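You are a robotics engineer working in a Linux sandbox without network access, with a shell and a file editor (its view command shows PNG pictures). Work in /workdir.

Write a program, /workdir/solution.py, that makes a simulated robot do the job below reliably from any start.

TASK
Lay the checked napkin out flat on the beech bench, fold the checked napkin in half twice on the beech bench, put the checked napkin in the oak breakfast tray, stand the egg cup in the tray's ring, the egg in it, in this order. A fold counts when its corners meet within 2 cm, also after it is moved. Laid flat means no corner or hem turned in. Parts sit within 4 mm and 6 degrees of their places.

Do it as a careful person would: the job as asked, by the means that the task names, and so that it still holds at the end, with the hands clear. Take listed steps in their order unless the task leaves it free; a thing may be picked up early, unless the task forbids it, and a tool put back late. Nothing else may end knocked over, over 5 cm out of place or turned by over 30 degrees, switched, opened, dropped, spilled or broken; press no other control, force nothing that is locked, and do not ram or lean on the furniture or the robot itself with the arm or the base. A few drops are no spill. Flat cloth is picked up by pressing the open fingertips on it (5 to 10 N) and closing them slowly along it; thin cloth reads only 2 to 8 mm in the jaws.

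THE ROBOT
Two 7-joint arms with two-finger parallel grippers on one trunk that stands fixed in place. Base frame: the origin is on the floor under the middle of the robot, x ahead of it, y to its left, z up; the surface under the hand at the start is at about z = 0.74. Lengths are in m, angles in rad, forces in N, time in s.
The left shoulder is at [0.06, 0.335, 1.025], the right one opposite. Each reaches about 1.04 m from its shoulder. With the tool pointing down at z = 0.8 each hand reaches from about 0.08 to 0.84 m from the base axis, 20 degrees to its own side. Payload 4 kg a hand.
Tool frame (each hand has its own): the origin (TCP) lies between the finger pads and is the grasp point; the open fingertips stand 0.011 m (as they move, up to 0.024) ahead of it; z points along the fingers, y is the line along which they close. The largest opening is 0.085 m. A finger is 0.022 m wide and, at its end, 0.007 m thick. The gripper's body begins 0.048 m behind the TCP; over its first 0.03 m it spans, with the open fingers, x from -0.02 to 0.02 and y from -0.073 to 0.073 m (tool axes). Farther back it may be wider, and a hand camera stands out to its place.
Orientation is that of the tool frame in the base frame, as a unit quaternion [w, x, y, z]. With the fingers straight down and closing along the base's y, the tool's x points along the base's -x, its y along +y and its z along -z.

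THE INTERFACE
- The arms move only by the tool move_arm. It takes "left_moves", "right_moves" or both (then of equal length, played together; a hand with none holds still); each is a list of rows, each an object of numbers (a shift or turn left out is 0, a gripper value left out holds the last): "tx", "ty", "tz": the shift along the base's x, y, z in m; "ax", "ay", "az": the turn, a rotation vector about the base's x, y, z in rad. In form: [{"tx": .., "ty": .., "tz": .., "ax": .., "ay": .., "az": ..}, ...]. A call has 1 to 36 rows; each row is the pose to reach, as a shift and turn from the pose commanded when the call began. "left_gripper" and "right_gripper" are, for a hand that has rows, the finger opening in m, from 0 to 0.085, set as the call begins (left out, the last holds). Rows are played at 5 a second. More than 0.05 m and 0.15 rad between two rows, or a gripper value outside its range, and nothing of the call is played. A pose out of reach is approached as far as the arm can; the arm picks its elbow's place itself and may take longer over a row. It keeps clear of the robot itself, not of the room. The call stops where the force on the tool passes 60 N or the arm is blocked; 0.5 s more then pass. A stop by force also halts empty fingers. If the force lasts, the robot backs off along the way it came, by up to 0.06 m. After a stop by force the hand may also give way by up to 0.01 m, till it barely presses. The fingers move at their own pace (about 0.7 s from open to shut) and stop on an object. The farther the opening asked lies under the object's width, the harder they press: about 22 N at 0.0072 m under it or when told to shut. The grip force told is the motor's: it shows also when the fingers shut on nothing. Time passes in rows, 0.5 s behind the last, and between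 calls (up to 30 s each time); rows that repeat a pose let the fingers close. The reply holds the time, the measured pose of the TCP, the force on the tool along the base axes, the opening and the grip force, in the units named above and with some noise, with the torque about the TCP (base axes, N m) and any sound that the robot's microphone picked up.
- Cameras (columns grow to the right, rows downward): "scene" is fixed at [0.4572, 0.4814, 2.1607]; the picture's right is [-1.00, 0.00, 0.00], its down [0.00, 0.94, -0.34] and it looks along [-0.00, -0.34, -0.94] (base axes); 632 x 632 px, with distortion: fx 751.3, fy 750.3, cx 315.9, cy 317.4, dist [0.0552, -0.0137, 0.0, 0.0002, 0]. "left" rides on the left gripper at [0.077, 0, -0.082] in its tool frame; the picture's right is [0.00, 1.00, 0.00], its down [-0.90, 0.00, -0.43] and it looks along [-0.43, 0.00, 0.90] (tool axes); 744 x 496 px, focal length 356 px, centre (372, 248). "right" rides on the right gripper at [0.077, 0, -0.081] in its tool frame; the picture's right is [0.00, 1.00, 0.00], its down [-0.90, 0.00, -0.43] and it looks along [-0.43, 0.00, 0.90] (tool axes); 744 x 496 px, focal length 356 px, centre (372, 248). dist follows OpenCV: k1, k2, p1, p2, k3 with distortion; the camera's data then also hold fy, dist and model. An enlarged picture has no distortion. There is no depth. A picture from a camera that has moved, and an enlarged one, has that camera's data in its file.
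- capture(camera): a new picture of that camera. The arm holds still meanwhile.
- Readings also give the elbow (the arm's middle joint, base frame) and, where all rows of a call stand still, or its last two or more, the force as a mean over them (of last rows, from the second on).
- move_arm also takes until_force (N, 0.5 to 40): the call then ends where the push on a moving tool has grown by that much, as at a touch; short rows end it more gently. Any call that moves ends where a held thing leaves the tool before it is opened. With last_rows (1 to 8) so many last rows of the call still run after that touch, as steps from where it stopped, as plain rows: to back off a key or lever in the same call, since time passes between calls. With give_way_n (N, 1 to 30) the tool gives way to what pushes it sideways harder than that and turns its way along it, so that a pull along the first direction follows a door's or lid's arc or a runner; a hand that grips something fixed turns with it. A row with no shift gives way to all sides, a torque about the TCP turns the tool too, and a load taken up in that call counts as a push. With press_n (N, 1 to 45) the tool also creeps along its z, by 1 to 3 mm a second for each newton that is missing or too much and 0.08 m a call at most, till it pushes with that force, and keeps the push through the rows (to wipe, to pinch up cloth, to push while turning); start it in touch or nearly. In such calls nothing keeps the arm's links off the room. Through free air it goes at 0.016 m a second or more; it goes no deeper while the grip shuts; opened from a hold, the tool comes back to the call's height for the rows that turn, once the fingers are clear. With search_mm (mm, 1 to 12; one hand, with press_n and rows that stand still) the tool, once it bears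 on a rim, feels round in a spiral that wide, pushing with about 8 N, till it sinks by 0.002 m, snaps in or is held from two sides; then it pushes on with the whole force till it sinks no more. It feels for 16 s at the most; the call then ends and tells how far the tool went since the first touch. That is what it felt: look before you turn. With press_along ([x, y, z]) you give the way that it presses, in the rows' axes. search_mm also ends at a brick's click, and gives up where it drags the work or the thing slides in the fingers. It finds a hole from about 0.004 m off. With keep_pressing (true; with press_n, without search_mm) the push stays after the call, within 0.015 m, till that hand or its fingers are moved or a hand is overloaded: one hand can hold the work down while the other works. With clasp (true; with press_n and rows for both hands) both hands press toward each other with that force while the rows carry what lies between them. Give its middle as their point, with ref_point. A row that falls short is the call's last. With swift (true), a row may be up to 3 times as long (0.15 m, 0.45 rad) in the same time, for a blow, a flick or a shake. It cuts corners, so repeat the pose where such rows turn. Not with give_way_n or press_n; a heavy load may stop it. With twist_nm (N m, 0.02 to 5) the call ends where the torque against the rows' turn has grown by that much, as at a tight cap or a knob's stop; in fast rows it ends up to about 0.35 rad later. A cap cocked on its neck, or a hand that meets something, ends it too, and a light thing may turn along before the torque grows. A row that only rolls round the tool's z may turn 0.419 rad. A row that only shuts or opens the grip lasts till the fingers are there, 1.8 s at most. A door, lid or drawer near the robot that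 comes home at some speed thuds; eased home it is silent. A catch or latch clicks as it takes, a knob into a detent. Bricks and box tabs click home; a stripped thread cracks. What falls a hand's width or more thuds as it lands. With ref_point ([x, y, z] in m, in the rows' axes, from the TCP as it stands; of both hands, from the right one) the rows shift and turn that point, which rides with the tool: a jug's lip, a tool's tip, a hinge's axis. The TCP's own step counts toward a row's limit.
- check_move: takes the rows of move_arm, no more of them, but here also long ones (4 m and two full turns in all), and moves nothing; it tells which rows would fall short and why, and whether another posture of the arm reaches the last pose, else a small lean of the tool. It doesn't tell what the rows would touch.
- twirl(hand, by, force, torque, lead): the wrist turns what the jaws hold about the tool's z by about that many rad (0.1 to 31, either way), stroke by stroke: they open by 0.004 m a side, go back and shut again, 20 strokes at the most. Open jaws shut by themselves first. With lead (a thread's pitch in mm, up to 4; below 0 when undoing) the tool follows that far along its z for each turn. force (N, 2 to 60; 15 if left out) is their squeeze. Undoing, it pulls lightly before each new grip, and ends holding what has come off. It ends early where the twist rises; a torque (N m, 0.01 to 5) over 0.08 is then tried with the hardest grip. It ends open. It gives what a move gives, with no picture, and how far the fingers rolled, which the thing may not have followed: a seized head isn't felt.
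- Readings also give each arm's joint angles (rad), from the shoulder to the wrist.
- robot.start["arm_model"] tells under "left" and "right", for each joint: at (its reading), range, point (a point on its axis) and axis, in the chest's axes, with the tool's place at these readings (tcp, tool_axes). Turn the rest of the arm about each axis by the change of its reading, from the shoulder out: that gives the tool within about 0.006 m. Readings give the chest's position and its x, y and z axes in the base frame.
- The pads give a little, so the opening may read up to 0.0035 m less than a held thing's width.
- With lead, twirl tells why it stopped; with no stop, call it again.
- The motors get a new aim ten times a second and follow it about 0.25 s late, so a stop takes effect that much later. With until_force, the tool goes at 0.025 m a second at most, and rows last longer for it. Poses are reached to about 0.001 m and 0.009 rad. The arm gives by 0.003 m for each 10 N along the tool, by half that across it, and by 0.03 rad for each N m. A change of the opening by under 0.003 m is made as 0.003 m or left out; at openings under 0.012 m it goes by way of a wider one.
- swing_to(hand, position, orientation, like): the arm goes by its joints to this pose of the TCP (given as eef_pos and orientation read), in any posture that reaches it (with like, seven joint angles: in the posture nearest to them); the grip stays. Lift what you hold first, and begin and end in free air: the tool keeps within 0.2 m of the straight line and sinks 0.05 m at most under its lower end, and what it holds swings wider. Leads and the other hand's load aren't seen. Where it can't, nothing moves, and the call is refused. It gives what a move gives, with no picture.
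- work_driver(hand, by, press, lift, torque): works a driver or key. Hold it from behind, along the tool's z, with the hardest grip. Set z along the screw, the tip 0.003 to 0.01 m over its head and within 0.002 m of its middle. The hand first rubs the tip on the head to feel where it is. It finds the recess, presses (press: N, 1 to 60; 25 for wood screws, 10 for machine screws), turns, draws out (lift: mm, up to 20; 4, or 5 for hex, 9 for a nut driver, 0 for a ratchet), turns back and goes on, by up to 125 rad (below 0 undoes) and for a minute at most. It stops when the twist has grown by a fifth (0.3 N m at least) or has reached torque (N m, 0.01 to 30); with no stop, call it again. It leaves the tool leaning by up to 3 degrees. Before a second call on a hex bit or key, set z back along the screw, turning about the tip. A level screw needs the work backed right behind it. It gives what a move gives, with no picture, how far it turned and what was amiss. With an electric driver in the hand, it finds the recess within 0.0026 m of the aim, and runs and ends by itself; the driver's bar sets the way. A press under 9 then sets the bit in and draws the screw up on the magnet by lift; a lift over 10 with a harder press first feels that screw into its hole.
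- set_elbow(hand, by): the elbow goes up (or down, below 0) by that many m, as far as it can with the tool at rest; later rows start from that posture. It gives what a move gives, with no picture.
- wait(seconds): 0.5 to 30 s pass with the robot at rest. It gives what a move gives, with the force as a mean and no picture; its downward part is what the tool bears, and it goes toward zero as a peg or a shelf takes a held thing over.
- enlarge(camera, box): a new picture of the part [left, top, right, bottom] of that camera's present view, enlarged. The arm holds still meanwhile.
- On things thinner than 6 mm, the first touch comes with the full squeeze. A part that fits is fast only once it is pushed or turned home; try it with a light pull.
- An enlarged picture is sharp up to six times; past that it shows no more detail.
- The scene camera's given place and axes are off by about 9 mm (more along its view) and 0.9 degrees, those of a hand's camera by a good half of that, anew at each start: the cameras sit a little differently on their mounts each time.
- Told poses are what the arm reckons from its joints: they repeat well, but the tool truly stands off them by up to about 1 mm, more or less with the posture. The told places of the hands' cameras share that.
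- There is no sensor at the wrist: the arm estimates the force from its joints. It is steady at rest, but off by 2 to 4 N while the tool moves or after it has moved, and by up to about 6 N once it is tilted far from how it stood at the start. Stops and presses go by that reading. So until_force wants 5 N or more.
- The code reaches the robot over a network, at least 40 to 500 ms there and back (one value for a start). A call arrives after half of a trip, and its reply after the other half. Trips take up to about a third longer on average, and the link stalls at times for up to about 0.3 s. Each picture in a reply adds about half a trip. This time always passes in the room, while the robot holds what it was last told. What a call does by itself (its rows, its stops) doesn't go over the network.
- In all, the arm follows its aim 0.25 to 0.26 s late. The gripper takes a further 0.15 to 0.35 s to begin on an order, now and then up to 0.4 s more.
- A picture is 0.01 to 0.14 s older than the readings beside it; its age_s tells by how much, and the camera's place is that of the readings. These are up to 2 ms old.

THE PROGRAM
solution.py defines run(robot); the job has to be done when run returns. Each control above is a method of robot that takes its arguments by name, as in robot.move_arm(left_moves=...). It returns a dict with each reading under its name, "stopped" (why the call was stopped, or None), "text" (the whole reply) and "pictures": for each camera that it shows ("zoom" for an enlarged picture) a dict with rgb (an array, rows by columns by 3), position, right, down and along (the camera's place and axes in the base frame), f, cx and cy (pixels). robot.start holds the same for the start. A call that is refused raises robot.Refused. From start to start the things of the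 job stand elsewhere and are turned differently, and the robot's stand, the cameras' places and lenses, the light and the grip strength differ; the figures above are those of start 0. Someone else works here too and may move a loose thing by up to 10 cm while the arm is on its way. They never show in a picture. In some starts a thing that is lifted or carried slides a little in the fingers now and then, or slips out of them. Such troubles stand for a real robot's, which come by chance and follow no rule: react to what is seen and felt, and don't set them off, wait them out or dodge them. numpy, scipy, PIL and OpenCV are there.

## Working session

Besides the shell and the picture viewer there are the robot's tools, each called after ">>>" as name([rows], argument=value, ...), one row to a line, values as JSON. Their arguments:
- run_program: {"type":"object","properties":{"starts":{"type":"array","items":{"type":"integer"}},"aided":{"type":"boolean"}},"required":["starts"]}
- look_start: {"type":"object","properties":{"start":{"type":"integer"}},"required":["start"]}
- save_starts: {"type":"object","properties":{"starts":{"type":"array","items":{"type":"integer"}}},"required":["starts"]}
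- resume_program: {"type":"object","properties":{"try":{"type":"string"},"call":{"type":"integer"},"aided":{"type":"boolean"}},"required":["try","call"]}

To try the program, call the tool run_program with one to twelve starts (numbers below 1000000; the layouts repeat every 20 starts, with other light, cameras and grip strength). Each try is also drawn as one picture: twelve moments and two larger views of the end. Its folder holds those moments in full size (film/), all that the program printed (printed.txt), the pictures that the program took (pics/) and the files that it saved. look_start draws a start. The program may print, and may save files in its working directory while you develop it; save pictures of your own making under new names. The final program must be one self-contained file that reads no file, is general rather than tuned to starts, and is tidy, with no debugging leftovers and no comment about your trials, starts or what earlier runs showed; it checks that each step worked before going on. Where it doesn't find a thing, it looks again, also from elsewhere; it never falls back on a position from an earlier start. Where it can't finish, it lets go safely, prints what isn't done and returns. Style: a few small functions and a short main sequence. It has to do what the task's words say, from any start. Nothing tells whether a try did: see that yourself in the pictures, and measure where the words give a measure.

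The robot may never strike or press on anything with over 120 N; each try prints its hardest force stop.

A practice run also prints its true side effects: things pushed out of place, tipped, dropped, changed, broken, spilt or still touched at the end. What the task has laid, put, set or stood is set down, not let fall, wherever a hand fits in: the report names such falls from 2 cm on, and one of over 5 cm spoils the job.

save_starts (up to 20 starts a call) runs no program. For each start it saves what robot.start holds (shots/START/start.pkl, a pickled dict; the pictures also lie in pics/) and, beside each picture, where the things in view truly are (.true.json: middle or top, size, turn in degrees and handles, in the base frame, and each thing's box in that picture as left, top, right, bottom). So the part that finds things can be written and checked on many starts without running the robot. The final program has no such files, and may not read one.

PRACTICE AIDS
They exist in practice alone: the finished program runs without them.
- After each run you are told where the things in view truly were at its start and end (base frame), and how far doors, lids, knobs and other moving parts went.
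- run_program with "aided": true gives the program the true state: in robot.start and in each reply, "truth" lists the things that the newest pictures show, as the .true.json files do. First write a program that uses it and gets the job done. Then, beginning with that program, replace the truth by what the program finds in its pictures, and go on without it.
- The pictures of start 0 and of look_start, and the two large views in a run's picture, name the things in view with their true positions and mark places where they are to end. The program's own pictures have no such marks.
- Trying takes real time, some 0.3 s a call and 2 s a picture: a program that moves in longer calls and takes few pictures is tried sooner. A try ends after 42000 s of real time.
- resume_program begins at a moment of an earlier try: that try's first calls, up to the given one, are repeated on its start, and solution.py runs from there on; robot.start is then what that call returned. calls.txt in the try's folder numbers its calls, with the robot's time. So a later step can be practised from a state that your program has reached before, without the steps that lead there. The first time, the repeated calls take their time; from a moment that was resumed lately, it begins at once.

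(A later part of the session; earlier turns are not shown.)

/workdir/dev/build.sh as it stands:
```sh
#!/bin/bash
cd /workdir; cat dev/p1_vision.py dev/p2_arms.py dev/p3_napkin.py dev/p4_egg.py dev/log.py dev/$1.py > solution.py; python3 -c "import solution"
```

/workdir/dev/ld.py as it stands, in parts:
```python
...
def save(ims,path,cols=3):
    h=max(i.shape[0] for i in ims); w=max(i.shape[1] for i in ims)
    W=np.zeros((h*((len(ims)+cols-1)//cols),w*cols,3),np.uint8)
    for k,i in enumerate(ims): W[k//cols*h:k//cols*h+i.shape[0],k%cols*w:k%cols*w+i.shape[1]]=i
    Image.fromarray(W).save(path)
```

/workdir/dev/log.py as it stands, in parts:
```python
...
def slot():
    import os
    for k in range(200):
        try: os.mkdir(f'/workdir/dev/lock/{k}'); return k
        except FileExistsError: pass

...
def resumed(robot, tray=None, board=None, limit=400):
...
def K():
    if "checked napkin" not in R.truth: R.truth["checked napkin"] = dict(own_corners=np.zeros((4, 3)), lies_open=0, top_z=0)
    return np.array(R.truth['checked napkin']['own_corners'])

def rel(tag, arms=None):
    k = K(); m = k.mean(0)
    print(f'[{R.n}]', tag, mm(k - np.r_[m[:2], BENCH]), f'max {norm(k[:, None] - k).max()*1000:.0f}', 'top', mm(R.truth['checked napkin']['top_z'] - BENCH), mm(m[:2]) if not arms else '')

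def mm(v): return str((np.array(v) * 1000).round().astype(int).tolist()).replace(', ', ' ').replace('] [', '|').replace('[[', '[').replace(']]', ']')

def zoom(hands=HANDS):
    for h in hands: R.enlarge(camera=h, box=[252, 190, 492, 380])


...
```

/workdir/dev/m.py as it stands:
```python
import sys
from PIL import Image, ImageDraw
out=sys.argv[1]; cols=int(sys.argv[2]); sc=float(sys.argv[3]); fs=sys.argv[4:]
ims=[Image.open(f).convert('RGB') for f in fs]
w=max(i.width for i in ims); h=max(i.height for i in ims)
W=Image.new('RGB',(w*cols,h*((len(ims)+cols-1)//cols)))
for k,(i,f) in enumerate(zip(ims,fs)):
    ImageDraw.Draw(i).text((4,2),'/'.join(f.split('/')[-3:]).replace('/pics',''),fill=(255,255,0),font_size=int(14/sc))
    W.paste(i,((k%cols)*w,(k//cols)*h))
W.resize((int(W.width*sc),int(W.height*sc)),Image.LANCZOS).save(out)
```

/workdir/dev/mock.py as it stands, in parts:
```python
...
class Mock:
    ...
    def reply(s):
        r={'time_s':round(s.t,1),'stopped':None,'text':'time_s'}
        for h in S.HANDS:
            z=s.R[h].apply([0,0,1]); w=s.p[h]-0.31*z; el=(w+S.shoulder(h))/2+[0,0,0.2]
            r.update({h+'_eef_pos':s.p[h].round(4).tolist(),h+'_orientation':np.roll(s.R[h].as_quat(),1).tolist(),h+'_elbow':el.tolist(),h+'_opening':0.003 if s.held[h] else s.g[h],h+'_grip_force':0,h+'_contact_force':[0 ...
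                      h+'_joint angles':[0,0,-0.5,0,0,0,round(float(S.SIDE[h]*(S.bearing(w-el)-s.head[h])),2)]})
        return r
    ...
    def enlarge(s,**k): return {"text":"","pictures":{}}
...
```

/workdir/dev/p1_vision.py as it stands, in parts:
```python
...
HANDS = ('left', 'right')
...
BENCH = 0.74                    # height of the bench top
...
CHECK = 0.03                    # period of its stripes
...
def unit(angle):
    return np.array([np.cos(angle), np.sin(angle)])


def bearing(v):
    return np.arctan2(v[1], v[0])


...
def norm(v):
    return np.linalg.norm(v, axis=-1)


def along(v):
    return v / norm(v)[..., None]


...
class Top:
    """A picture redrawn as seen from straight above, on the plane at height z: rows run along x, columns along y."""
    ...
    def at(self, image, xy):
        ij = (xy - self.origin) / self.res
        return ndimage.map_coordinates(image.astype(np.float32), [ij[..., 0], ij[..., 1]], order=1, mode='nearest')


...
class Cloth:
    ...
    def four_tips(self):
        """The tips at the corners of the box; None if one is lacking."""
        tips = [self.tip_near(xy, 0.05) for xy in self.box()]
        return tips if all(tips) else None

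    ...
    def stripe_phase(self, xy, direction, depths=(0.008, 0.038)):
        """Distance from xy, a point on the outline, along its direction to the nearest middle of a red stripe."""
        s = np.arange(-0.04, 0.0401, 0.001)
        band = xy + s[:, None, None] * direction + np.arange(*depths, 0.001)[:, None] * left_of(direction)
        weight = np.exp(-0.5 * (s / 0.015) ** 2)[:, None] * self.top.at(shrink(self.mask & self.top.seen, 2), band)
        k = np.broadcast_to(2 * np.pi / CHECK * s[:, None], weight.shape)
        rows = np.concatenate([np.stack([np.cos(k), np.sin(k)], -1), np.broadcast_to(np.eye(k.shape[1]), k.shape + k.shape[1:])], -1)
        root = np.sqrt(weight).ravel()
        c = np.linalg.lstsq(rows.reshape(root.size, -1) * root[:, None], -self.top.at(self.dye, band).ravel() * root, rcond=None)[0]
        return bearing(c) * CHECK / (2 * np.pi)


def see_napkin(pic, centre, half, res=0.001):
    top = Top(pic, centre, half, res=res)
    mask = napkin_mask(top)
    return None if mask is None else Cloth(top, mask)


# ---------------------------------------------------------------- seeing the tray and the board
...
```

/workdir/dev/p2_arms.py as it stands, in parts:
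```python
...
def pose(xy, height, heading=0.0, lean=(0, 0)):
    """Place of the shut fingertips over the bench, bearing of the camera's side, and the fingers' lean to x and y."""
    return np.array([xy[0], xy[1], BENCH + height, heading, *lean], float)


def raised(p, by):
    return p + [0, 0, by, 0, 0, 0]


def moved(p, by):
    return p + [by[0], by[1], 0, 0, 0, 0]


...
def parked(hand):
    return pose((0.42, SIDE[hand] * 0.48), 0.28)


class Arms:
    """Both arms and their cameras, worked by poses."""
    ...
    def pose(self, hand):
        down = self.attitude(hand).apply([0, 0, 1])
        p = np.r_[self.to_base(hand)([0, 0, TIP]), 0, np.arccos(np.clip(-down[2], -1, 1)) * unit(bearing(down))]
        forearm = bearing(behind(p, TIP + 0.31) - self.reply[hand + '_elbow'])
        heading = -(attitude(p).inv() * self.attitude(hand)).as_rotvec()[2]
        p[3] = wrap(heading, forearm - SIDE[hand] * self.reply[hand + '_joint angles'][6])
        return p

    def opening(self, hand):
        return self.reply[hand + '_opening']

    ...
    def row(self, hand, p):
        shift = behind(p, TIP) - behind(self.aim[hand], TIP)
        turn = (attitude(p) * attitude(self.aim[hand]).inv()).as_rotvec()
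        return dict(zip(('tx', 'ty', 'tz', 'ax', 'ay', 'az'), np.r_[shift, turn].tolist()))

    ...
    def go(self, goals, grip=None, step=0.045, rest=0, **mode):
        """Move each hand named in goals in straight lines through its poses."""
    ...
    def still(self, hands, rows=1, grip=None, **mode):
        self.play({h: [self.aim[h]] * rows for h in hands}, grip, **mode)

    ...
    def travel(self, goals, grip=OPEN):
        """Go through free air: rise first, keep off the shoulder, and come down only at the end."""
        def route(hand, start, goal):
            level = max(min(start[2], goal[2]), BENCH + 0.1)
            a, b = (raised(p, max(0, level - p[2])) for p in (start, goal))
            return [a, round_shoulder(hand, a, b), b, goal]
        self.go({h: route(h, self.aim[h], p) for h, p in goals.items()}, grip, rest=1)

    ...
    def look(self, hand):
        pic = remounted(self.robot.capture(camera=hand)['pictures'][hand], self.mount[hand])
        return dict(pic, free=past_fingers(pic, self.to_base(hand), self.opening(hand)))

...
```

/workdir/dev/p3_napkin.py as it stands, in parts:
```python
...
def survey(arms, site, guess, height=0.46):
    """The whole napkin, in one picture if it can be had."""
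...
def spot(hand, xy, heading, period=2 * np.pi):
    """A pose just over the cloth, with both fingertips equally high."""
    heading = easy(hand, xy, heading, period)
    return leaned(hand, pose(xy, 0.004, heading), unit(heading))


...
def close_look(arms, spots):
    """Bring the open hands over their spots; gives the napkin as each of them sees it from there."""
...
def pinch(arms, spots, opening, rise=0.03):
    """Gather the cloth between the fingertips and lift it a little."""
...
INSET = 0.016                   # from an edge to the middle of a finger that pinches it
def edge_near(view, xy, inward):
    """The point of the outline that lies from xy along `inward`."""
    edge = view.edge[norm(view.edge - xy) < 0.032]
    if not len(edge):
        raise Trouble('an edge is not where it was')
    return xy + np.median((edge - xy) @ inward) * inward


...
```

View /tmp/a.png

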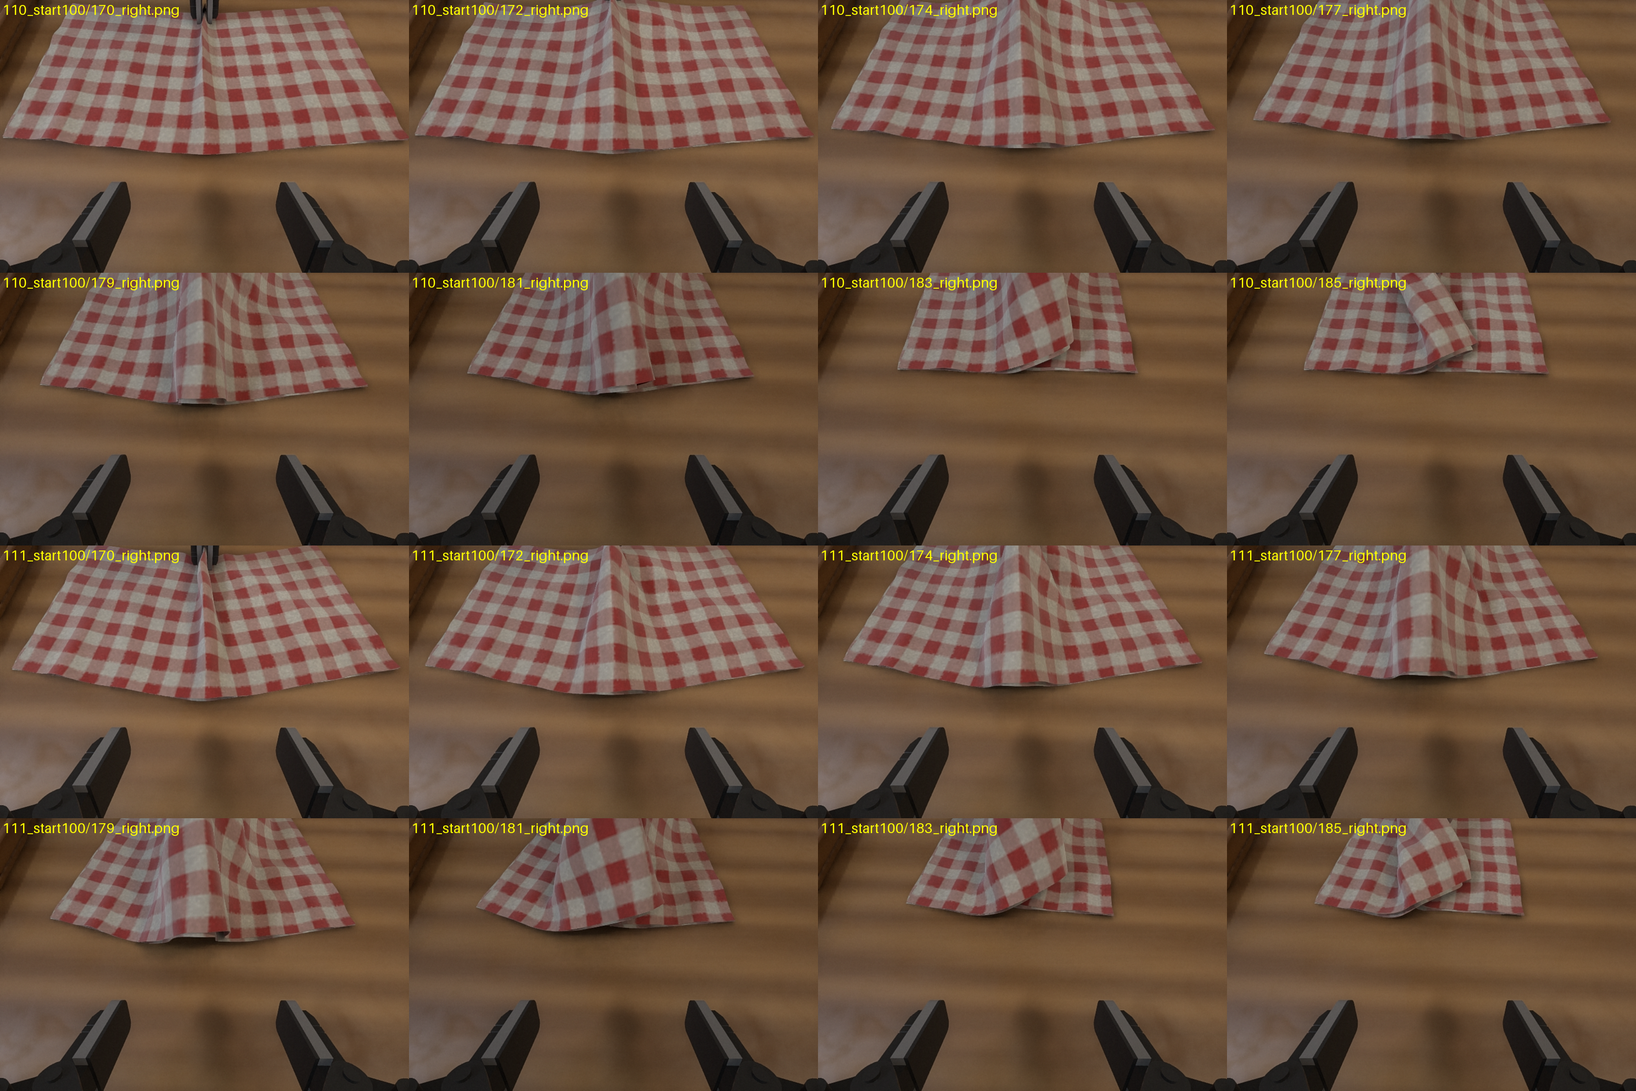

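```bash
cd /workdir; rm -rf dev/lock; mkdir dev/lock; python3 - <<'E'
import re
s=open('dev/p1_vision.py').read()
s=s.replace('''def see_napkin(pic, centre, half, res=0.001):
    top = Top(pic, centre, half, res=res)''','''def see_napkin(pic, centre, half, res=0.001, height=0.002):
    top = Top(pic, centre, half, BENCH + height, res)''')
s=s.replace('''        return bearing(c) * CHECK / (2 * np.pi)
''','''        return bearing(c) * CHECK / (2 * np.pi)

    def stripe_border(self, xy, inward, to_red):
        """The point near xy, on the outline, where a red stripe begins if one goes the way to_red."""
        s = np.arange(-0.03, 0.03, 0.0005)
        band = xy + s[:, None, None] * to_red + np.arange(0.004, 0.024, 0.001)[:, None] * inward
        step = ndimage.gaussian_filter1d(self.top.at(self.top.red, band).mean(1), 3, order=1)
        return xy + s[np.argmax(step * np.exp(-0.5 * (s / 0.014) ** 2))] * to_red
''')
open('dev/p1_vision.py','w').write(s)
E
cat > dev/x24.py <<'E'

def run(robot):
    arms, site = resumed(robot); v = slot()
    cloth = survey(arms, site, np.array([0.5, site.y]), 0.36)
    nl, nr, fr, fl = cloth.four_tips(); K0 = K(); rel('fold 1')
    b, e = along(fl.xy - fr.xy), along(fr.xy - nr.xy)
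    c, m = (fl.xy + fr.xy) / 2, (nl.xy + nr.xy) / 2
    to_red = np.sign(cloth.stripe_phase(m, -b)) * -b
    print('phase', cloth.stripe_phase(m, -b), cloth.stripe_phase(c, b))
    p = spot('left', c - 0.016 * e, bearing(e))
    view = close_look(arms, {'left': p})['left']
    p[:2] = view.stripe_border(edge_near(view, p[:2], -e), -e, to_red) - INSET * e
    print('C', mm(p[:2] - c))
    arms.travel({'right': pose(m - 0.05 * e, 0.1, 0)})
    pinch(arms, {'left': p}, 0.04, 0.008)
    arms.go({'left': pose(p, 0.075, p[3], p[4:])}, step=0.015, rest=1)
    arms.go({'left': pose(p, 0.05, p[3], p[4:])}, step=0.015, rest=1)
    view = see_napkin(arms.look('right'), m + 0.03 * e, 0.1, height=0.028)
    xy = view.edge[np.argmin(norm(view.edge - m))]
    xy = m + ((xy - m) @ e) * e
    xy = view.stripe_border(xy, e, to_red)
    print('M', mm(xy - m), mm(K() - K0))
    lean = 1.1; head = bearing(-b)
    g = pose(xy + 0.02 * e, 0.026, head, lean * e)
    arms.go({'right': [raised(moved(g, -0.06 * e), 0.04), raised(moved(g, -0.045 * e), 0.006)]}, 0.045, rest=1); arms.look('right')
    arms.go({'right': [raised(moved(g, -0.02 * e), 0.003), g]}, step=0.012, rest=1); arms.look('right'); print('in', mm(K() - K0), arms.reply['right_contact_force'])
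    arms.still(['right'], 3, 0.0); arms.look('right'); print('shut', mm(K() - K0), arms.opening('right'))
    span = 0.148; xm, end = 0.46, 0.1
    def both(ahead, h, ll, roll, dy=0.0, dh=0.015, lr=1.15):
        return {'left': pose((xm + span, end - ahead), h, 0, (0, ll)), 'right': pose((xm, end - ahead + dy), h + dh, -np.pi / 2 + roll, (lr, 0))}
    up = {h: raised(arms.aim[h], BENCH + {'left': 0.11, 'right': 0.125}[h] - arms.aim[h][2]) for h in HANDS}
    path = [both(0.16, 0.19, 0, 0), both(0.23, 0.2, 0, 0)]
    arms.go({h: [up[h]] + [q[h] for q in path] for h in HANDS}, step=0.03, rest=3)
    arms.look('right'); rel('hangs', arms)
    path = [both(0.23, 0.158, 0, 0.2), both(0.16, 0.126, -0.1, 0.6), both(0.085, 0.077, -0.3, 1.1, 0.003, 0.012), both(0.025, 0.02, -0.6, 1.57, 0.008, 0.004, 1.25), both(0, 0.012, -0.6, 1.57, 0.008, 0.003, 1.25)]
    arms.go({h: [q[h] for q in path] for h in HANDS}, step=0.025, rest=1)
    arms.look('right'); rel('down')
    arms.still(['right'], 2, 0.01)
    arms.go({'right': [moved(arms.aim['right'], (-0.035, 0)), raised(moved(arms.aim['right'], (-0.05, 0)), 0.04)]}, step=0.012)
    arms.look('right'); rel('out')
    arms.still(['left'], 1, 0.03)
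    arms.go({'left': [raised(moved(arms.aim['left'], (0, a)), b) for a, b in ((0.02, 0.004), (0.045, 0.03), (0.05, 0.08))]}, step=0.02)
    survey(arms, site, np.array([xm + 0.08, end - 0.08]), 0.26); rel('fold 2')
E
dev/build.sh x24
```

```text
(no output)
```

>>> resume_program(try="079_start100", call=121, aided=true)

```text
start 100: the program crashed; ended at 293 s after 19 calls; force stops 0; side effects: napkin is still touched; picture: runs/112_start100/film.png
truly, at the start (base frame, m): checked napkin middle [0.657, -0.38, 0.758], its own corners [[0.707, -0.352, 0.74], [0.75, -0.432, 0.742], [0.629, -0.442, 0.74], [0.566, -0.248, 0.741]], 27% lying open; beech bench top [0.685, 0.14, 0.74], turned -90.0 degrees; oak breakfast tray top [0.543, 0.32, 0.746], turned -90.0 degrees; egg cup middle [0.405, -0.386, 0.771], turned 0.0 degrees; boiled egg middle [0.405, -0.296, 0.777], turned 0.0 degrees; egg board middle [0.405, -0.341, 0.752], turned 0.0 degrees; oak breakfast tray middle [0.505, 0.32, 0.751], turned -90.0 degrees
truly, at the end (base frame, m): checked napkin middle [0.569, -0.023, 0.748], its own corners [[0.496, -0.188, 0.747], [0.491, 0.138, 0.743], [0.491, 0.139, 0.741], [0.496, -0.19, 0.743]], 42% lying open; beech bench top [0.685, 0.14, 0.74], turned -90.0 degrees; oak breakfast tray top [0.543, 0.32, 0.746], turned -90.0 degrees; egg cup middle [0.405, -0.386, 0.771], turned 0.0 degrees; boiled egg middle [0.405, -0.296, 0.777], turned 0.0 degrees; egg board middle [0.405, -0.341, 0.752], turned 0.0 degrees; oak breakfast tray middle [0.505, 0.32, 0.751], turned -90.0 degrees
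[5] t=264 seen 0.50 [5] fold 1 [1 -186 6|-1 187 2|-1 188 1|1 -188 2] max 376 top 7 [460 -27]
phase 0.009888397582209121 -0.007573369819055684
C [-19 3]
M [9 -10] [36 25 1|32 -22 1|32 -22 0|36 25 1]
  [19] ['go']  ["right hand out of reach, approached as far as the arm can: row 12 (row 12: the arm would meet the robot's body; short by 0.002 m and 0.07 rad)"]
Traceback (most recent call last):
  File "solution.py", line 1160, in run
    arms.go({'right': [raised(moved(g, -0.06 * e), 0.04), raised(moved(g, -0.045 * e), 0.006)]}, 0.045, rest=1); arms.look('right')
    ~~~~~~~^^^^^^^^^^^^^^^^^^^^^^^^^^^^^^^^^^^^^^^^^^^^^^^^^^^^^^^^^^^^^^^^^^^^^^^^^^^^^^^^^^^^^^^^^^^^^^^^^^^^
  File "solution.py", line 496, in go
    self.play({h: np.stack([np.interp(times, marks, k) for k in way.T], 1) for h, way in ways.items()}, grip, **mode)
    ~~~~~~~~~^^^^^^^^^^^^^^^^^^^^^^^^^^^^^^^^^^^^^^^^^^^^^^^^^^^^^^^^^^^^^^^^^^^^^^^^^^^^^^^^^^^^^^^^^^^^^^^^^^^^^^^^
  File "solution.py", line 486, in play
    raise Trouble('a hand fell short of its place')
<run_path>.Trouble: a hand fell short of its place
```

```bash
cd /workdir; D=$(ls -d runs/* | tail -1); python3 dev/m.py /tmp/a.png 3 0.65 $(ls $D/pics/*.png | tail -9)
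```

```text
(no output)
```

View /tmp/a.png

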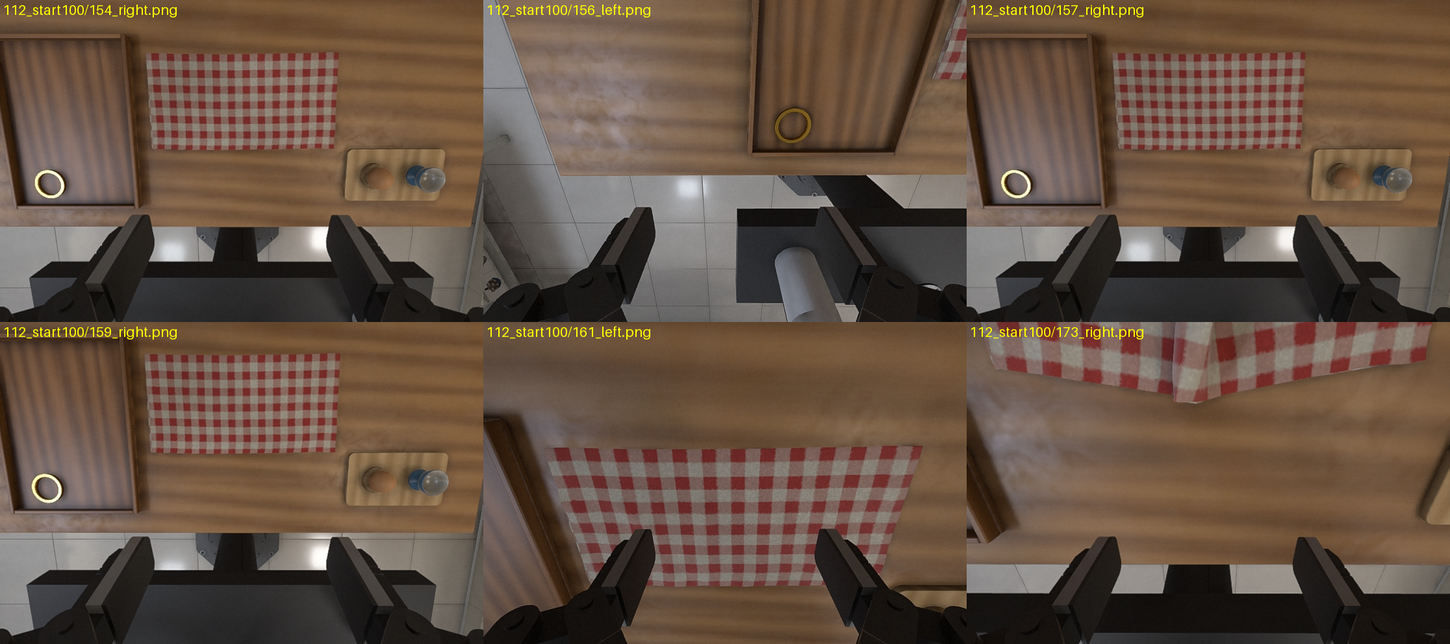

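```bash
cd /workdir; cat > dev/x25.py <<'E'

def run(robot):
    arms = Arms(robot)
    arms.travel({'left': parked('left'), 'right': pose((0.55, 0), 0.12, -1.0, (0.6, 0.2))})
    first = True
    for lean, roll in ((1.1, -np.pi / 2), (1.3, 0)):
      for yaw in (0, 0.3, 0.6):
        line = ''
        for y in (-0.2, -0.12, -0.05, 0.03, 0.1, 0.18, 0.25):
            xs = np.arange(0.62, 0.29, -0.02)
            rows = [arms.row('right', pose((x, y), 0.026, yaw + roll, lean * unit(yaw))) for x in xs]
            r = robot.check_move(right_moves=rows)
            import re
            bad = [int(k) for k in re.findall(r'row (\d+)', r['text'])]
            if first: print(r['text'][:600], r.keys()); first = False
            line += f" {y}: {xs[min(bad) - 1] if bad else 0:.2f}{'B' if 'body' in r['text'] else ''}"
        print(lean, yaw, line)
E
dev/build.sh x25
```

```text
(no output)
```

>>> run_program(starts=[100], aided=true)

```text
start 100: the program ran to its end; ended at 11 s after 44 calls; force stops 0; side effects: none; picture: runs/113_start100/film.png
truly, at the start (base frame, m): checked napkin middle [0.657, -0.38, 0.758], its own corners [[0.707, -0.352, 0.74], [0.75, -0.432, 0.742], [0.629, -0.442, 0.74], [0.566, -0.248, 0.741]], 27% lying open; beech bench top [0.685, 0.14, 0.74], turned -90.0 degrees; oak breakfast tray top [0.543, 0.32, 0.746], turned -90.0 degrees; egg cup middle [0.405, -0.386, 0.771], turned 0.0 degrees; boiled egg middle [0.405, -0.296, 0.777], turned 0.0 degrees; egg board middle [0.405, -0.341, 0.752], turned 0.0 degrees; oak breakfast tray middle [0.505, 0.32, 0.751], turned -90.0 degrees
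truly, at the end (base frame, m): checked napkin middle [0.657, -0.38, 0.758], its own corners [[0.707, -0.352, 0.74], [0.75, -0.432, 0.742], [0.629, -0.442, 0.74], [0.566, -0.248, 0.741]], 27% lying open; beech bench top [0.685, 0.14, 0.74], turned -90.0 degrees; oak breakfast tray top [0.543, 0.32, 0.746], turned -90.0 degrees; egg cup middle [0.405, -0.386, 0.771], turned 0.0 degrees; boiled egg middle [0.405, -0.296, 0.777], turned 0.0 degrees; oak breakfast tray middle [0.505, 0.32, 0.751], turned -90.0 degrees; egg board middle [0.405, -0.341, 0.752], turned 0.0 degrees
right hand would fall short: row 6, 7, 8, 9, 10, 11, 12, 13, 14, 15, 16, 17 (row 6: joint 4 at its end (1 is at the shoulder); short by 0.016 m and 0.0 rad; no clear posture reaches the last pose from here; it does with the tool turned by [0.0, -0.262, 0.0] rad about the base axes) dict_keys(['stopped', 'text', 'right hand would fall short', 'truth', 'pictures'])
1.1 0  -0.2: 0.52 -0.12: 0.00 -0.05: 0.30B 0.03: 0.30B 0.1: 0.00 0.18: 0.00 0.25: 0.40B
1.1 0.3  -0.2: 0.54 -0.12: 0.52 -0.05: 0.42 0.03: 0.00 0.1: 0.00 0.18: 0.00 0.25: 0.00
1.1 0.6  -0.2: 0.50 -0.12: 0.50 -0.05: 0.48 0.03: 0.38 0.1: 0.00 0.18: 0.00 0.25: 0.00
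1.3 0  -0.2: 0.48 -0.12: 0.32B -0.05: 0.34B 0.03: 0.32B 0.1: 0.46B 0.18: 0.46B 0.25: 0.44B
1.3 0.3  -0.2: 0.54 -0.12: 0.50 -0.05: 0.00 0.03: 0.32B 0.1: 0.30B 0.18: 0.00 0.25: 0.00
1.3 0.6  -0.2: 0.48 -0.12: 0.48 -0.05: 0.44 0.03: 0.00 0.1: 0.00 0.18: 0.00 0.25: 0.00
```

```bash
cd /workdir; python3 - <<'E'
from PIL import Image
a=Image.open('runs/112_start100/pics/173_right.png').crop((222,0,522,150)).resize((1200,600),Image.LANCZOS)
b=Image.open('runs/112_start100/pics/159_right.png').crop((220,40,530,210)).resize((1200,658),Image.LANCZOS)
W=Image.new('RGB',(1200,1258)); W.paste(a,(0,0)); W.paste(b,(0,600)); W.save('/tmp/a.png')
E
```

```text
(no output)
```

View /tmp/a.png

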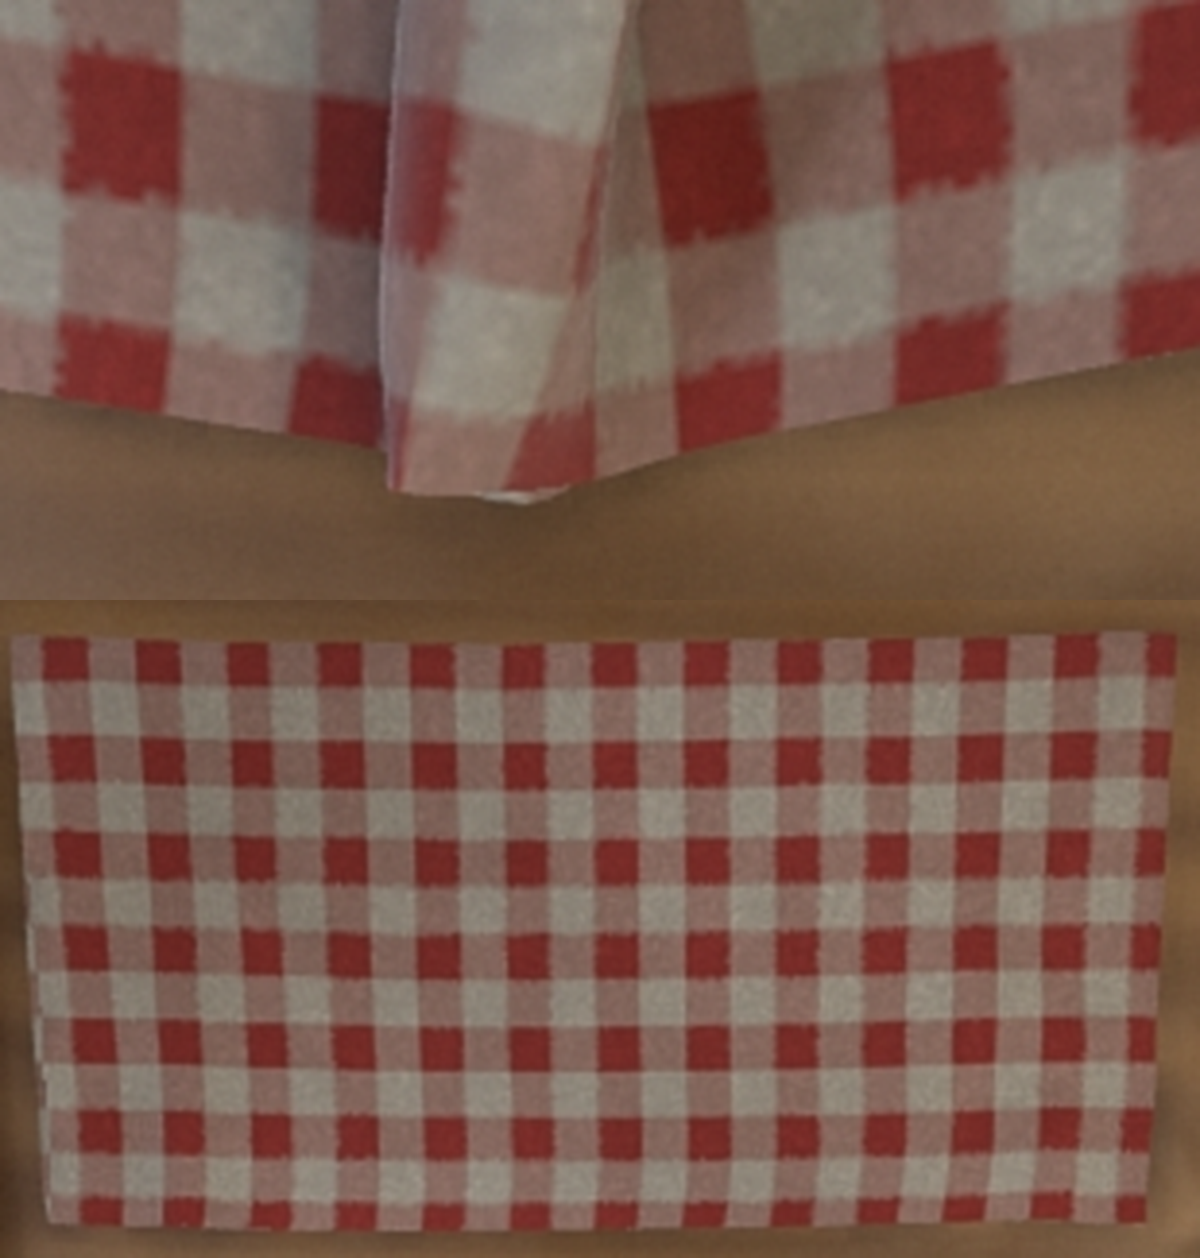

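```bash
cd /workdir; rm -rf dev/lock; mkdir dev/lock; cat > dev/x23.py <<'E'

def run(robot):
    arms, site = resumed(robot); v = slot()
    cloth = survey(arms, site, np.array([0.5, site.y]), 0.36)
    nl, nr, fr, fl = cloth.four_tips(); K0 = K()
    b, e = along(fl.xy - fr.xy), along(fr.xy - nr.xy)
    c, m = (fl.xy + fr.xy) / 2, (nl.xy + nr.xy) / 2
    to_red = np.sign(cloth.stripe_phase(m, -b)) * -b
    p = spot('left', c - 0.016 * e, bearing(e))
    view = close_look(arms, {'left': p})['left']
    p[:2] = view.stripe_border(edge_near(view, p[:2], -e), -e, to_red) - INSET * e
    pinch(arms, {'left': p}, 0.04, 0.008)
    arms.travel({'right': pose(m + (-0.02, 0.05), 0.06, -1.2, (0.6, 0.3))}, 0)
    arms.go({'right': pose(m + (-0.02, 0.05), 0.014, -1.2, 1.15 * unit(0.37))})
    def show(tag):
        R.enlarge(camera='right', box=[200, 100, 480, 400]); print(f'[{R.n}]', tag, mm(K() - K0), arms.opening('left'))
    for s, h in [((0, 0.04), (0, 0.05), (0, 0.06), (0, 0.07), (0, 0.08), (0, 0.09)), ((0.02, 0.02), (0.03, 0.03), (0.035, 0.04), (0.04, 0.05), (0.04, 0.06), (0.04, 0.07))][v]:
        arms.go({'left': pose(p[:2] + s * e, h, p[3])}, step=0.015, rest=1); show(mm([s, h]))
E
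dev/build.sh x23
```

```text
(no output)
```

>>> resume_program(try="079_start100", call=121, aided=true)

```text
start 100: the program crashed; ended at 292 s after 16 calls; force stops 1, the hardest at 60 N; side effects: napkin is still touched; picture: runs/114_start100/film.png
truly, at the start (base frame, m): checked napkin middle [0.657, -0.38, 0.758], its own corners [[0.707, -0.352, 0.74], [0.75, -0.432, 0.742], [0.629, -0.442, 0.74], [0.566, -0.248, 0.741]], 27% lying open; beech bench top [0.685, 0.14, 0.74], turned -90.0 degrees; oak breakfast tray top [0.543, 0.32, 0.746], turned -90.0 degrees; egg cup middle [0.405, -0.386, 0.771], turned 0.0 degrees; boiled egg middle [0.405, -0.296, 0.777], turned 0.0 degrees; egg board middle [0.405, -0.341, 0.752], turned 0.0 degrees; oak breakfast tray middle [0.505, 0.32, 0.751], turned -90.0 degrees
truly, at the end (base frame, m): checked napkin middle [0.558, -0.025, 0.742], its own corners [[0.476, -0.207, 0.747], [0.476, 0.155, 0.742], [0.476, 0.157, 0.741], [0.476, -0.209, 0.743]], 48% lying open; beech bench top [0.685, 0.14, 0.74], turned -90.0 degrees; oak breakfast tray top [0.543, 0.32, 0.746], turned -90.0 degrees; egg cup middle [0.405, -0.386, 0.771], turned 0.0 degrees; boiled egg middle [0.405, -0.296, 0.777], turned 0.0 degrees; oak breakfast tray middle [0.505, 0.32, 0.751], turned -90.0 degrees; egg board middle [0.405, -0.341, 0.752], turned 0.0 degrees
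[5] t=264 seen 0.50   [16] ['go'] stopped in row 4 (right hand): the force on the tool passed its limit  ['stops so far: 1, the hardest at 60 N']
Traceback (most recent call last):
  File "solution.py", line 1149, in run
    arms.go({'right': pose(m + (-0.02, 0.05), 0.014, -1.2, 1.15 * unit(0.37))})
    ~~~~~~~^^^^^^^^^^^^^^^^^^^^^^^^^^^^^^^^^^^^^^^^^^^^^^^^^^^^^^^^^^^^^^^^^^^^
  File "solution.py", line 496, in go
    self.play({h: np.stack([np.interp(times, marks, k) for k in way.T], 1) for h, way in ways.items()}, grip, **mode)
    ~~~~~~~~~^^^^^^^^^^^^^^^^^^^^^^^^^^^^^^^^^^^^^^^^^^^^^^^^^^^^^^^^^^^^^^^^^^^^^^^^^^^^^^^^^^^^^^^^^^^^^^^^^^^^^^^^
  File "solution.py", line 482, in play
    raise Trouble(self.reply['stopped'])
<run_path>.Trouble: stopped in row 4 (right hand): the force on the tool passed its limit at 60 N (the readings are from after the stop); the commanded pose is now the measured one
```

>>> resume_program(try="079_start100", call=121, aided=true)

```text
start 100: the program crashed; ended at 292 s after 16 calls; force stops 1, the hardest at 60 N; side effects: napkin is still touched; picture: runs/115_start100/film.png
truly, at the start (base frame, m): checked napkin middle [0.657, -0.38, 0.758], its own corners [[0.707, -0.352, 0.74], [0.75, -0.432, 0.742], [0.629, -0.442, 0.74], [0.566, -0.248, 0.741]], 27% lying open; beech bench top [0.685, 0.14, 0.74], turned -90.0 degrees; oak breakfast tray top [0.543, 0.32, 0.746], turned -90.0 degrees; egg cup middle [0.405, -0.386, 0.771], turned 0.0 degrees; boiled egg middle [0.405, -0.296, 0.777], turned 0.0 degrees; egg board middle [0.405, -0.341, 0.752], turned 0.0 degrees; oak breakfast tray middle [0.505, 0.32, 0.751], turned -90.0 degrees
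truly, at the end (base frame, m): checked napkin middle [0.556, -0.024, 0.742], its own corners [[0.475, -0.207, 0.747], [0.473, 0.155, 0.743], [0.473, 0.156, 0.741], [0.476, -0.209, 0.743]], 48% lying open; beech bench top [0.685, 0.14, 0.74], turned -90.0 degrees; oak breakfast tray top [0.543, 0.32, 0.746], turned -90.0 degrees; egg cup middle [0.405, -0.386, 0.771], turned 0.0 degrees; boiled egg middle [0.405, -0.296, 0.777], turned 0.0 degrees; oak breakfast tray middle [0.505, 0.32, 0.751], turned -90.0 degrees; egg board middle [0.405, -0.341, 0.752], turned 0.0 degrees
[5] t=264 seen 0.50   [16] ['go'] stopped in row 4 (right hand): the force on the tool passed its limit  ['stops so far: 1, the hardest at 60 N']
Traceback (most recent call last):
  File "solution.py", line 1149, in run
    arms.go({'right': pose(m + (-0.02, 0.05), 0.014, -1.2, 1.15 * unit(0.37))})
    ~~~~~~~^^^^^^^^^^^^^^^^^^^^^^^^^^^^^^^^^^^^^^^^^^^^^^^^^^^^^^^^^^^^^^^^^^^^
  File "solution.py", line 496, in go
    self.play({h: np.stack([np.interp(times, marks, k) for k in way.T], 1) for h, way in ways.items()}, grip, **mode)
    ~~~~~~~~~^^^^^^^^^^^^^^^^^^^^^^^^^^^^^^^^^^^^^^^^^^^^^^^^^^^^^^^^^^^^^^^^^^^^^^^^^^^^^^^^^^^^^^^^^^^^^^^^^^^^^^^^
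  File "solution.py", line 482, in play
    raise Trouble(self.reply['stopped'])
<run_path>.Trouble: stopped in row 4 (right hand): the force on the tool passed its limit at 60 N (the readings are from after the stop); the commanded pose is now the measured one
```

```bash
cd /workdir; python3 - <<'E'
import glob
from PIL import Image
ims=[Image.open(f).convert('RGB').rotate(90,expand=True) for D in sorted(glob.glob('runs/*'))[-2:] for f in sorted(glob.glob(D+'/pics/*zoom.png'))[-6:]]
w,h=400,373
W=Image.new('RGB',(w*4,h*3))
for k,i in enumerate(ims): W.paste(i.resize((w,h)).point(lambda v:min(255,int(v*1.4))),((k%4)*w,(k//4)*h))
W.save('/tmp/a.png')
E
```

```text
(no output)
```

View /tmp/a.png

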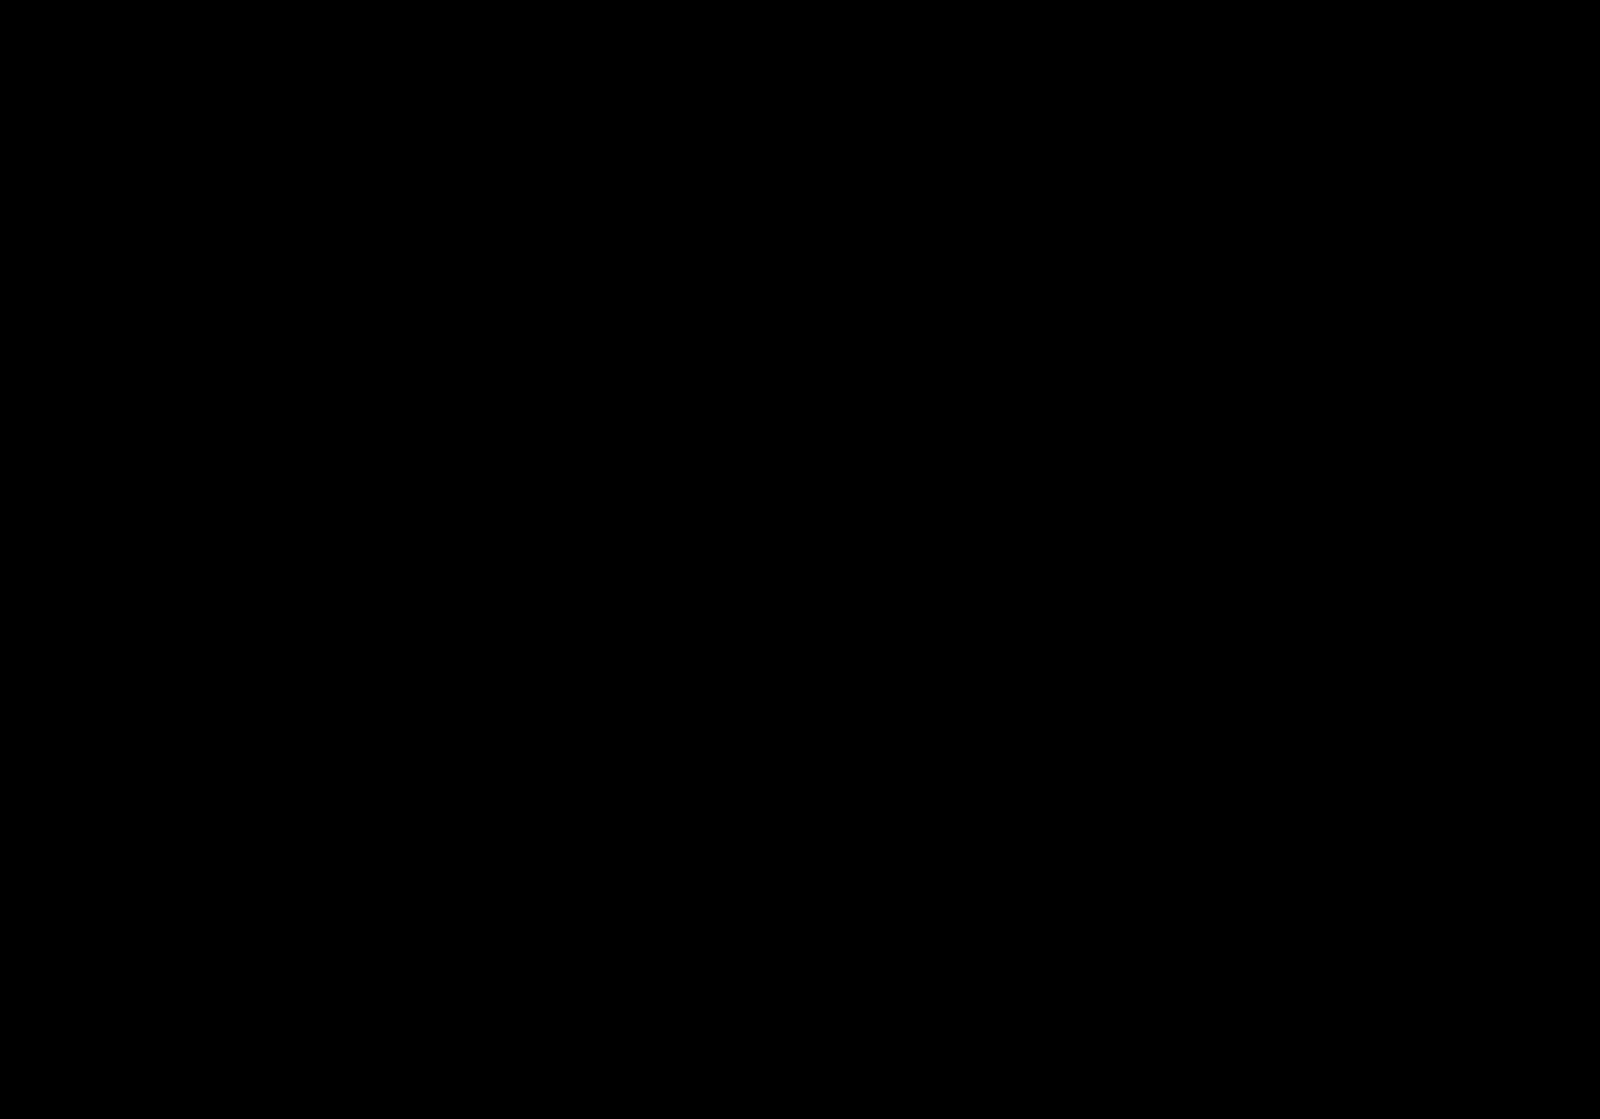

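```bash
cd /workdir; tail -2 runs/115_start100/log.txt | cut -c1-700; ls runs/115_start100/film; grep -n "lean" dev/p3_v3.py | head
```

```text
[16] go t=292.3 real=125 {'right_moves': 4} stopped in row 4 (right hand): the force on the tool passed its limit at 60 N (the reading l [0.6276, -0.0233, 0.766] F[0.3, -0.3, -0.1] o0.0043 g5.7 q7 -0.66 | r [0.42, 0.0156, 0.7679] F[1.6, -1.3, 2.6] o0.0 g0.1 q7 -2.436['stops so far: 1, the hardest at 60 N']
      NAPKIN [[475, -207, 747], [473, 155, 743], [473, 156, 741], [476, -209, 743]] 0.48 0.758
00_261s.png
01_261s.png
02_275s.png
03_275s.png
04_275s.png
05_275s.png
06_292s.png
07_292s.png
08_292s.png
09_292s.png
10_292s.png
11_292s.png
38:# Ways of laying down what two hands hold: distance still to go, height, and lean of the fingers along the way.
65:    return leaned(hand, pose(xy, 0.004, heading), unit(heading))
119:    steps += [(end - ahead * way, height, lean, 1) for ahead, height, lean in path]
123:        for xy, height, lean, share in steps:
126:            yield pose(xy + SIDE[hand] * half * across, height, start[hand][3] + share * turn, lean * way + splay * across)
229:                           hem.clean + 2 * full + 10 * min(length, 0.36) + line[1])
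366:def at_corner(corners, hand, shift, height, lean=0):
370:    return pose(corners[hand] + shift - V['side'] * out, height, heading, lean - 0.03 * out)
```

```bash
cd /workdir; rm -rf dev/lock; mkdir dev/lock; sed -i 's/0.014, -1.2, 1.15 \* unit(0.37)/0.016, -1.2, 1.0 * unit(0.37)/' dev/x23.py; dev/build.sh x23; cat > dev/zm.py <<'E'
import glob, sys
from PIL import Image
nr, n, rot = int(sys.argv[1]), int(sys.argv[2]), int(sys.argv[3])
ims=[Image.open(f).convert('RGB').rotate(rot,expand=True) for D in sorted(glob.glob('runs/*'))[-nr:] for f in sorted(glob.glob(D+'/pics/*zoom.png'))[-n:]]
if ims:
    w=400; h=int(w*ims[0].height/ims[0].width)
    W=Image.new('RGB',(w*4,h*((len(ims)+3)//4)))
    for k,i in enumerate(ims): W.paste(i.resize((w,h)).point(lambda v:min(255,int(v*1.4))),((k%4)*w,(k//4)*h))
    W.save('/tmp/a.png')
else: Image.new('RGB',(32,32)).save('/tmp/a.png')
E
```

```text
(no output)
```

>>> resume_program(try="079_start100", call=121, aided=true)

```text
start 100: the program ran to its end; ended at 297 s after 28 calls; force stops 0; side effects: napkin is still touched; picture: runs/116_start100/film.png
truly, at the start (base frame, m): checked napkin middle [0.657, -0.38, 0.758], its own corners [[0.707, -0.352, 0.74], [0.75, -0.432, 0.742], [0.629, -0.442, 0.74], [0.566, -0.248, 0.741]], 27% lying open; beech bench top [0.685, 0.14, 0.74], turned -90.0 degrees; oak breakfast tray top [0.543, 0.32, 0.746], turned -90.0 degrees; egg cup middle [0.405, -0.386, 0.771], turned 0.0 degrees; boiled egg middle [0.405, -0.296, 0.777], turned 0.0 degrees; egg board middle [0.405, -0.341, 0.752], turned 0.0 degrees; oak breakfast tray middle [0.505, 0.32, 0.751], turned -90.0 degrees
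truly, at the end (base frame, m): checked napkin middle [0.573, -0.024, 0.764], its own corners [[0.5, -0.172, 0.746], [0.499, 0.126, 0.743], [0.499, 0.127, 0.741], [0.5, -0.174, 0.743]], 37% lying open; beech bench top [0.685, 0.14, 0.74], turned -90.0 degrees; oak breakfast tray top [0.543, 0.32, 0.746], turned -90.0 degrees; egg cup middle [0.405, -0.386, 0.771], turned 0.0 degrees; boiled egg middle [0.405, -0.296, 0.777], turned 0.0 degrees; oak breakfast tray middle [0.505, 0.32, 0.751], turned -90.0 degrees; egg board middle [0.405, -0.341, 0.752], turned 0.0 degrees
[5] t=264 seen 0.50 [18] [0 40] [21 12 1|21 -10 1|21 -10 0|21 12 1] 0.0031
[20] [0 50] [25 16 1|25 -14 1|24 -13 0|25 16 1] 0.0031
[22] [0 60] [28 21 1|28 -17 1|27 -17 0|28 21 1] 0.0031
[24] [0 70] [31 26 0|32 -23 1|31 -23 0|31 26 1] 0.0031
[26] [0 80] [36 34 0|36 -28 1|35 -28 0|37 34 1] 0.0031
[28] [0 90] [40 41 0|40 -34 1|40 -34 0|40 41 1] 0.0031
```

>>> resume_program(try="079_start100", call=121, aided=true)

```text
start 100: the program ran to its end; ended at 299 s after 28 calls; force stops 0; side effects: napkin is still touched; picture: runs/117_start100/film.png
truly, at the start (base frame, m): checked napkin middle [0.657, -0.38, 0.758], its own corners [[0.707, -0.352, 0.74], [0.75, -0.432, 0.742], [0.629, -0.442, 0.74], [0.566, -0.248, 0.741]], 27% lying open; beech bench top [0.685, 0.14, 0.74], turned -90.0 degrees; oak breakfast tray top [0.543, 0.32, 0.746], turned -90.0 degrees; egg cup middle [0.405, -0.386, 0.771], turned 0.0 degrees; boiled egg middle [0.405, -0.296, 0.777], turned 0.0 degrees; egg board middle [0.405, -0.341, 0.752], turned 0.0 degrees; oak breakfast tray middle [0.505, 0.32, 0.751], turned -90.0 degrees
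truly, at the end (base frame, m): checked napkin middle [0.596, -0.025, 0.756], its own corners [[0.507, -0.166, 0.747], [0.505, 0.118, 0.743], [0.504, 0.119, 0.741], [0.507, -0.168, 0.743]], 39% lying open; beech bench top [0.685, 0.14, 0.74], turned -90.0 degrees; oak breakfast tray top [0.543, 0.32, 0.746], turned -90.0 degrees; egg cup middle [0.405, -0.386, 0.771], turned 0.0 degrees; boiled egg middle [0.405, -0.296, 0.777], turned 0.0 degrees; oak breakfast tray middle [0.505, 0.32, 0.751], turned -90.0 degrees; egg board middle [0.405, -0.341, 0.752], turned 0.0 degrees
[5] t=264 seen 0.50 [18] [20 20] [23 18 1|19 -15 1|18 -14 0|23 18 1] 0.0031
[20] [30 30] [28 27 1|27 -24 1|26 -24 0|28 27 1] 0.0031
[22] [35 40] [32 32 1|31 -29 1|31 -29 0|32 32 1] 0.0031
[24] [40 50] [38 40 1|37 -36 1|37 -35 0|38 40 1] 0.0031
[26] [40 60] [43 44 1|44 -40 1|43 -40 0|43 44 1] 0.0031
[28] [40 70] [47 47 1|46 -42 1|45 -42 0|47 47 1] 0.0031
```

```bash
cd /workdir; python3 dev/zm.py 2 6 -90
```

```text
(no output)
```

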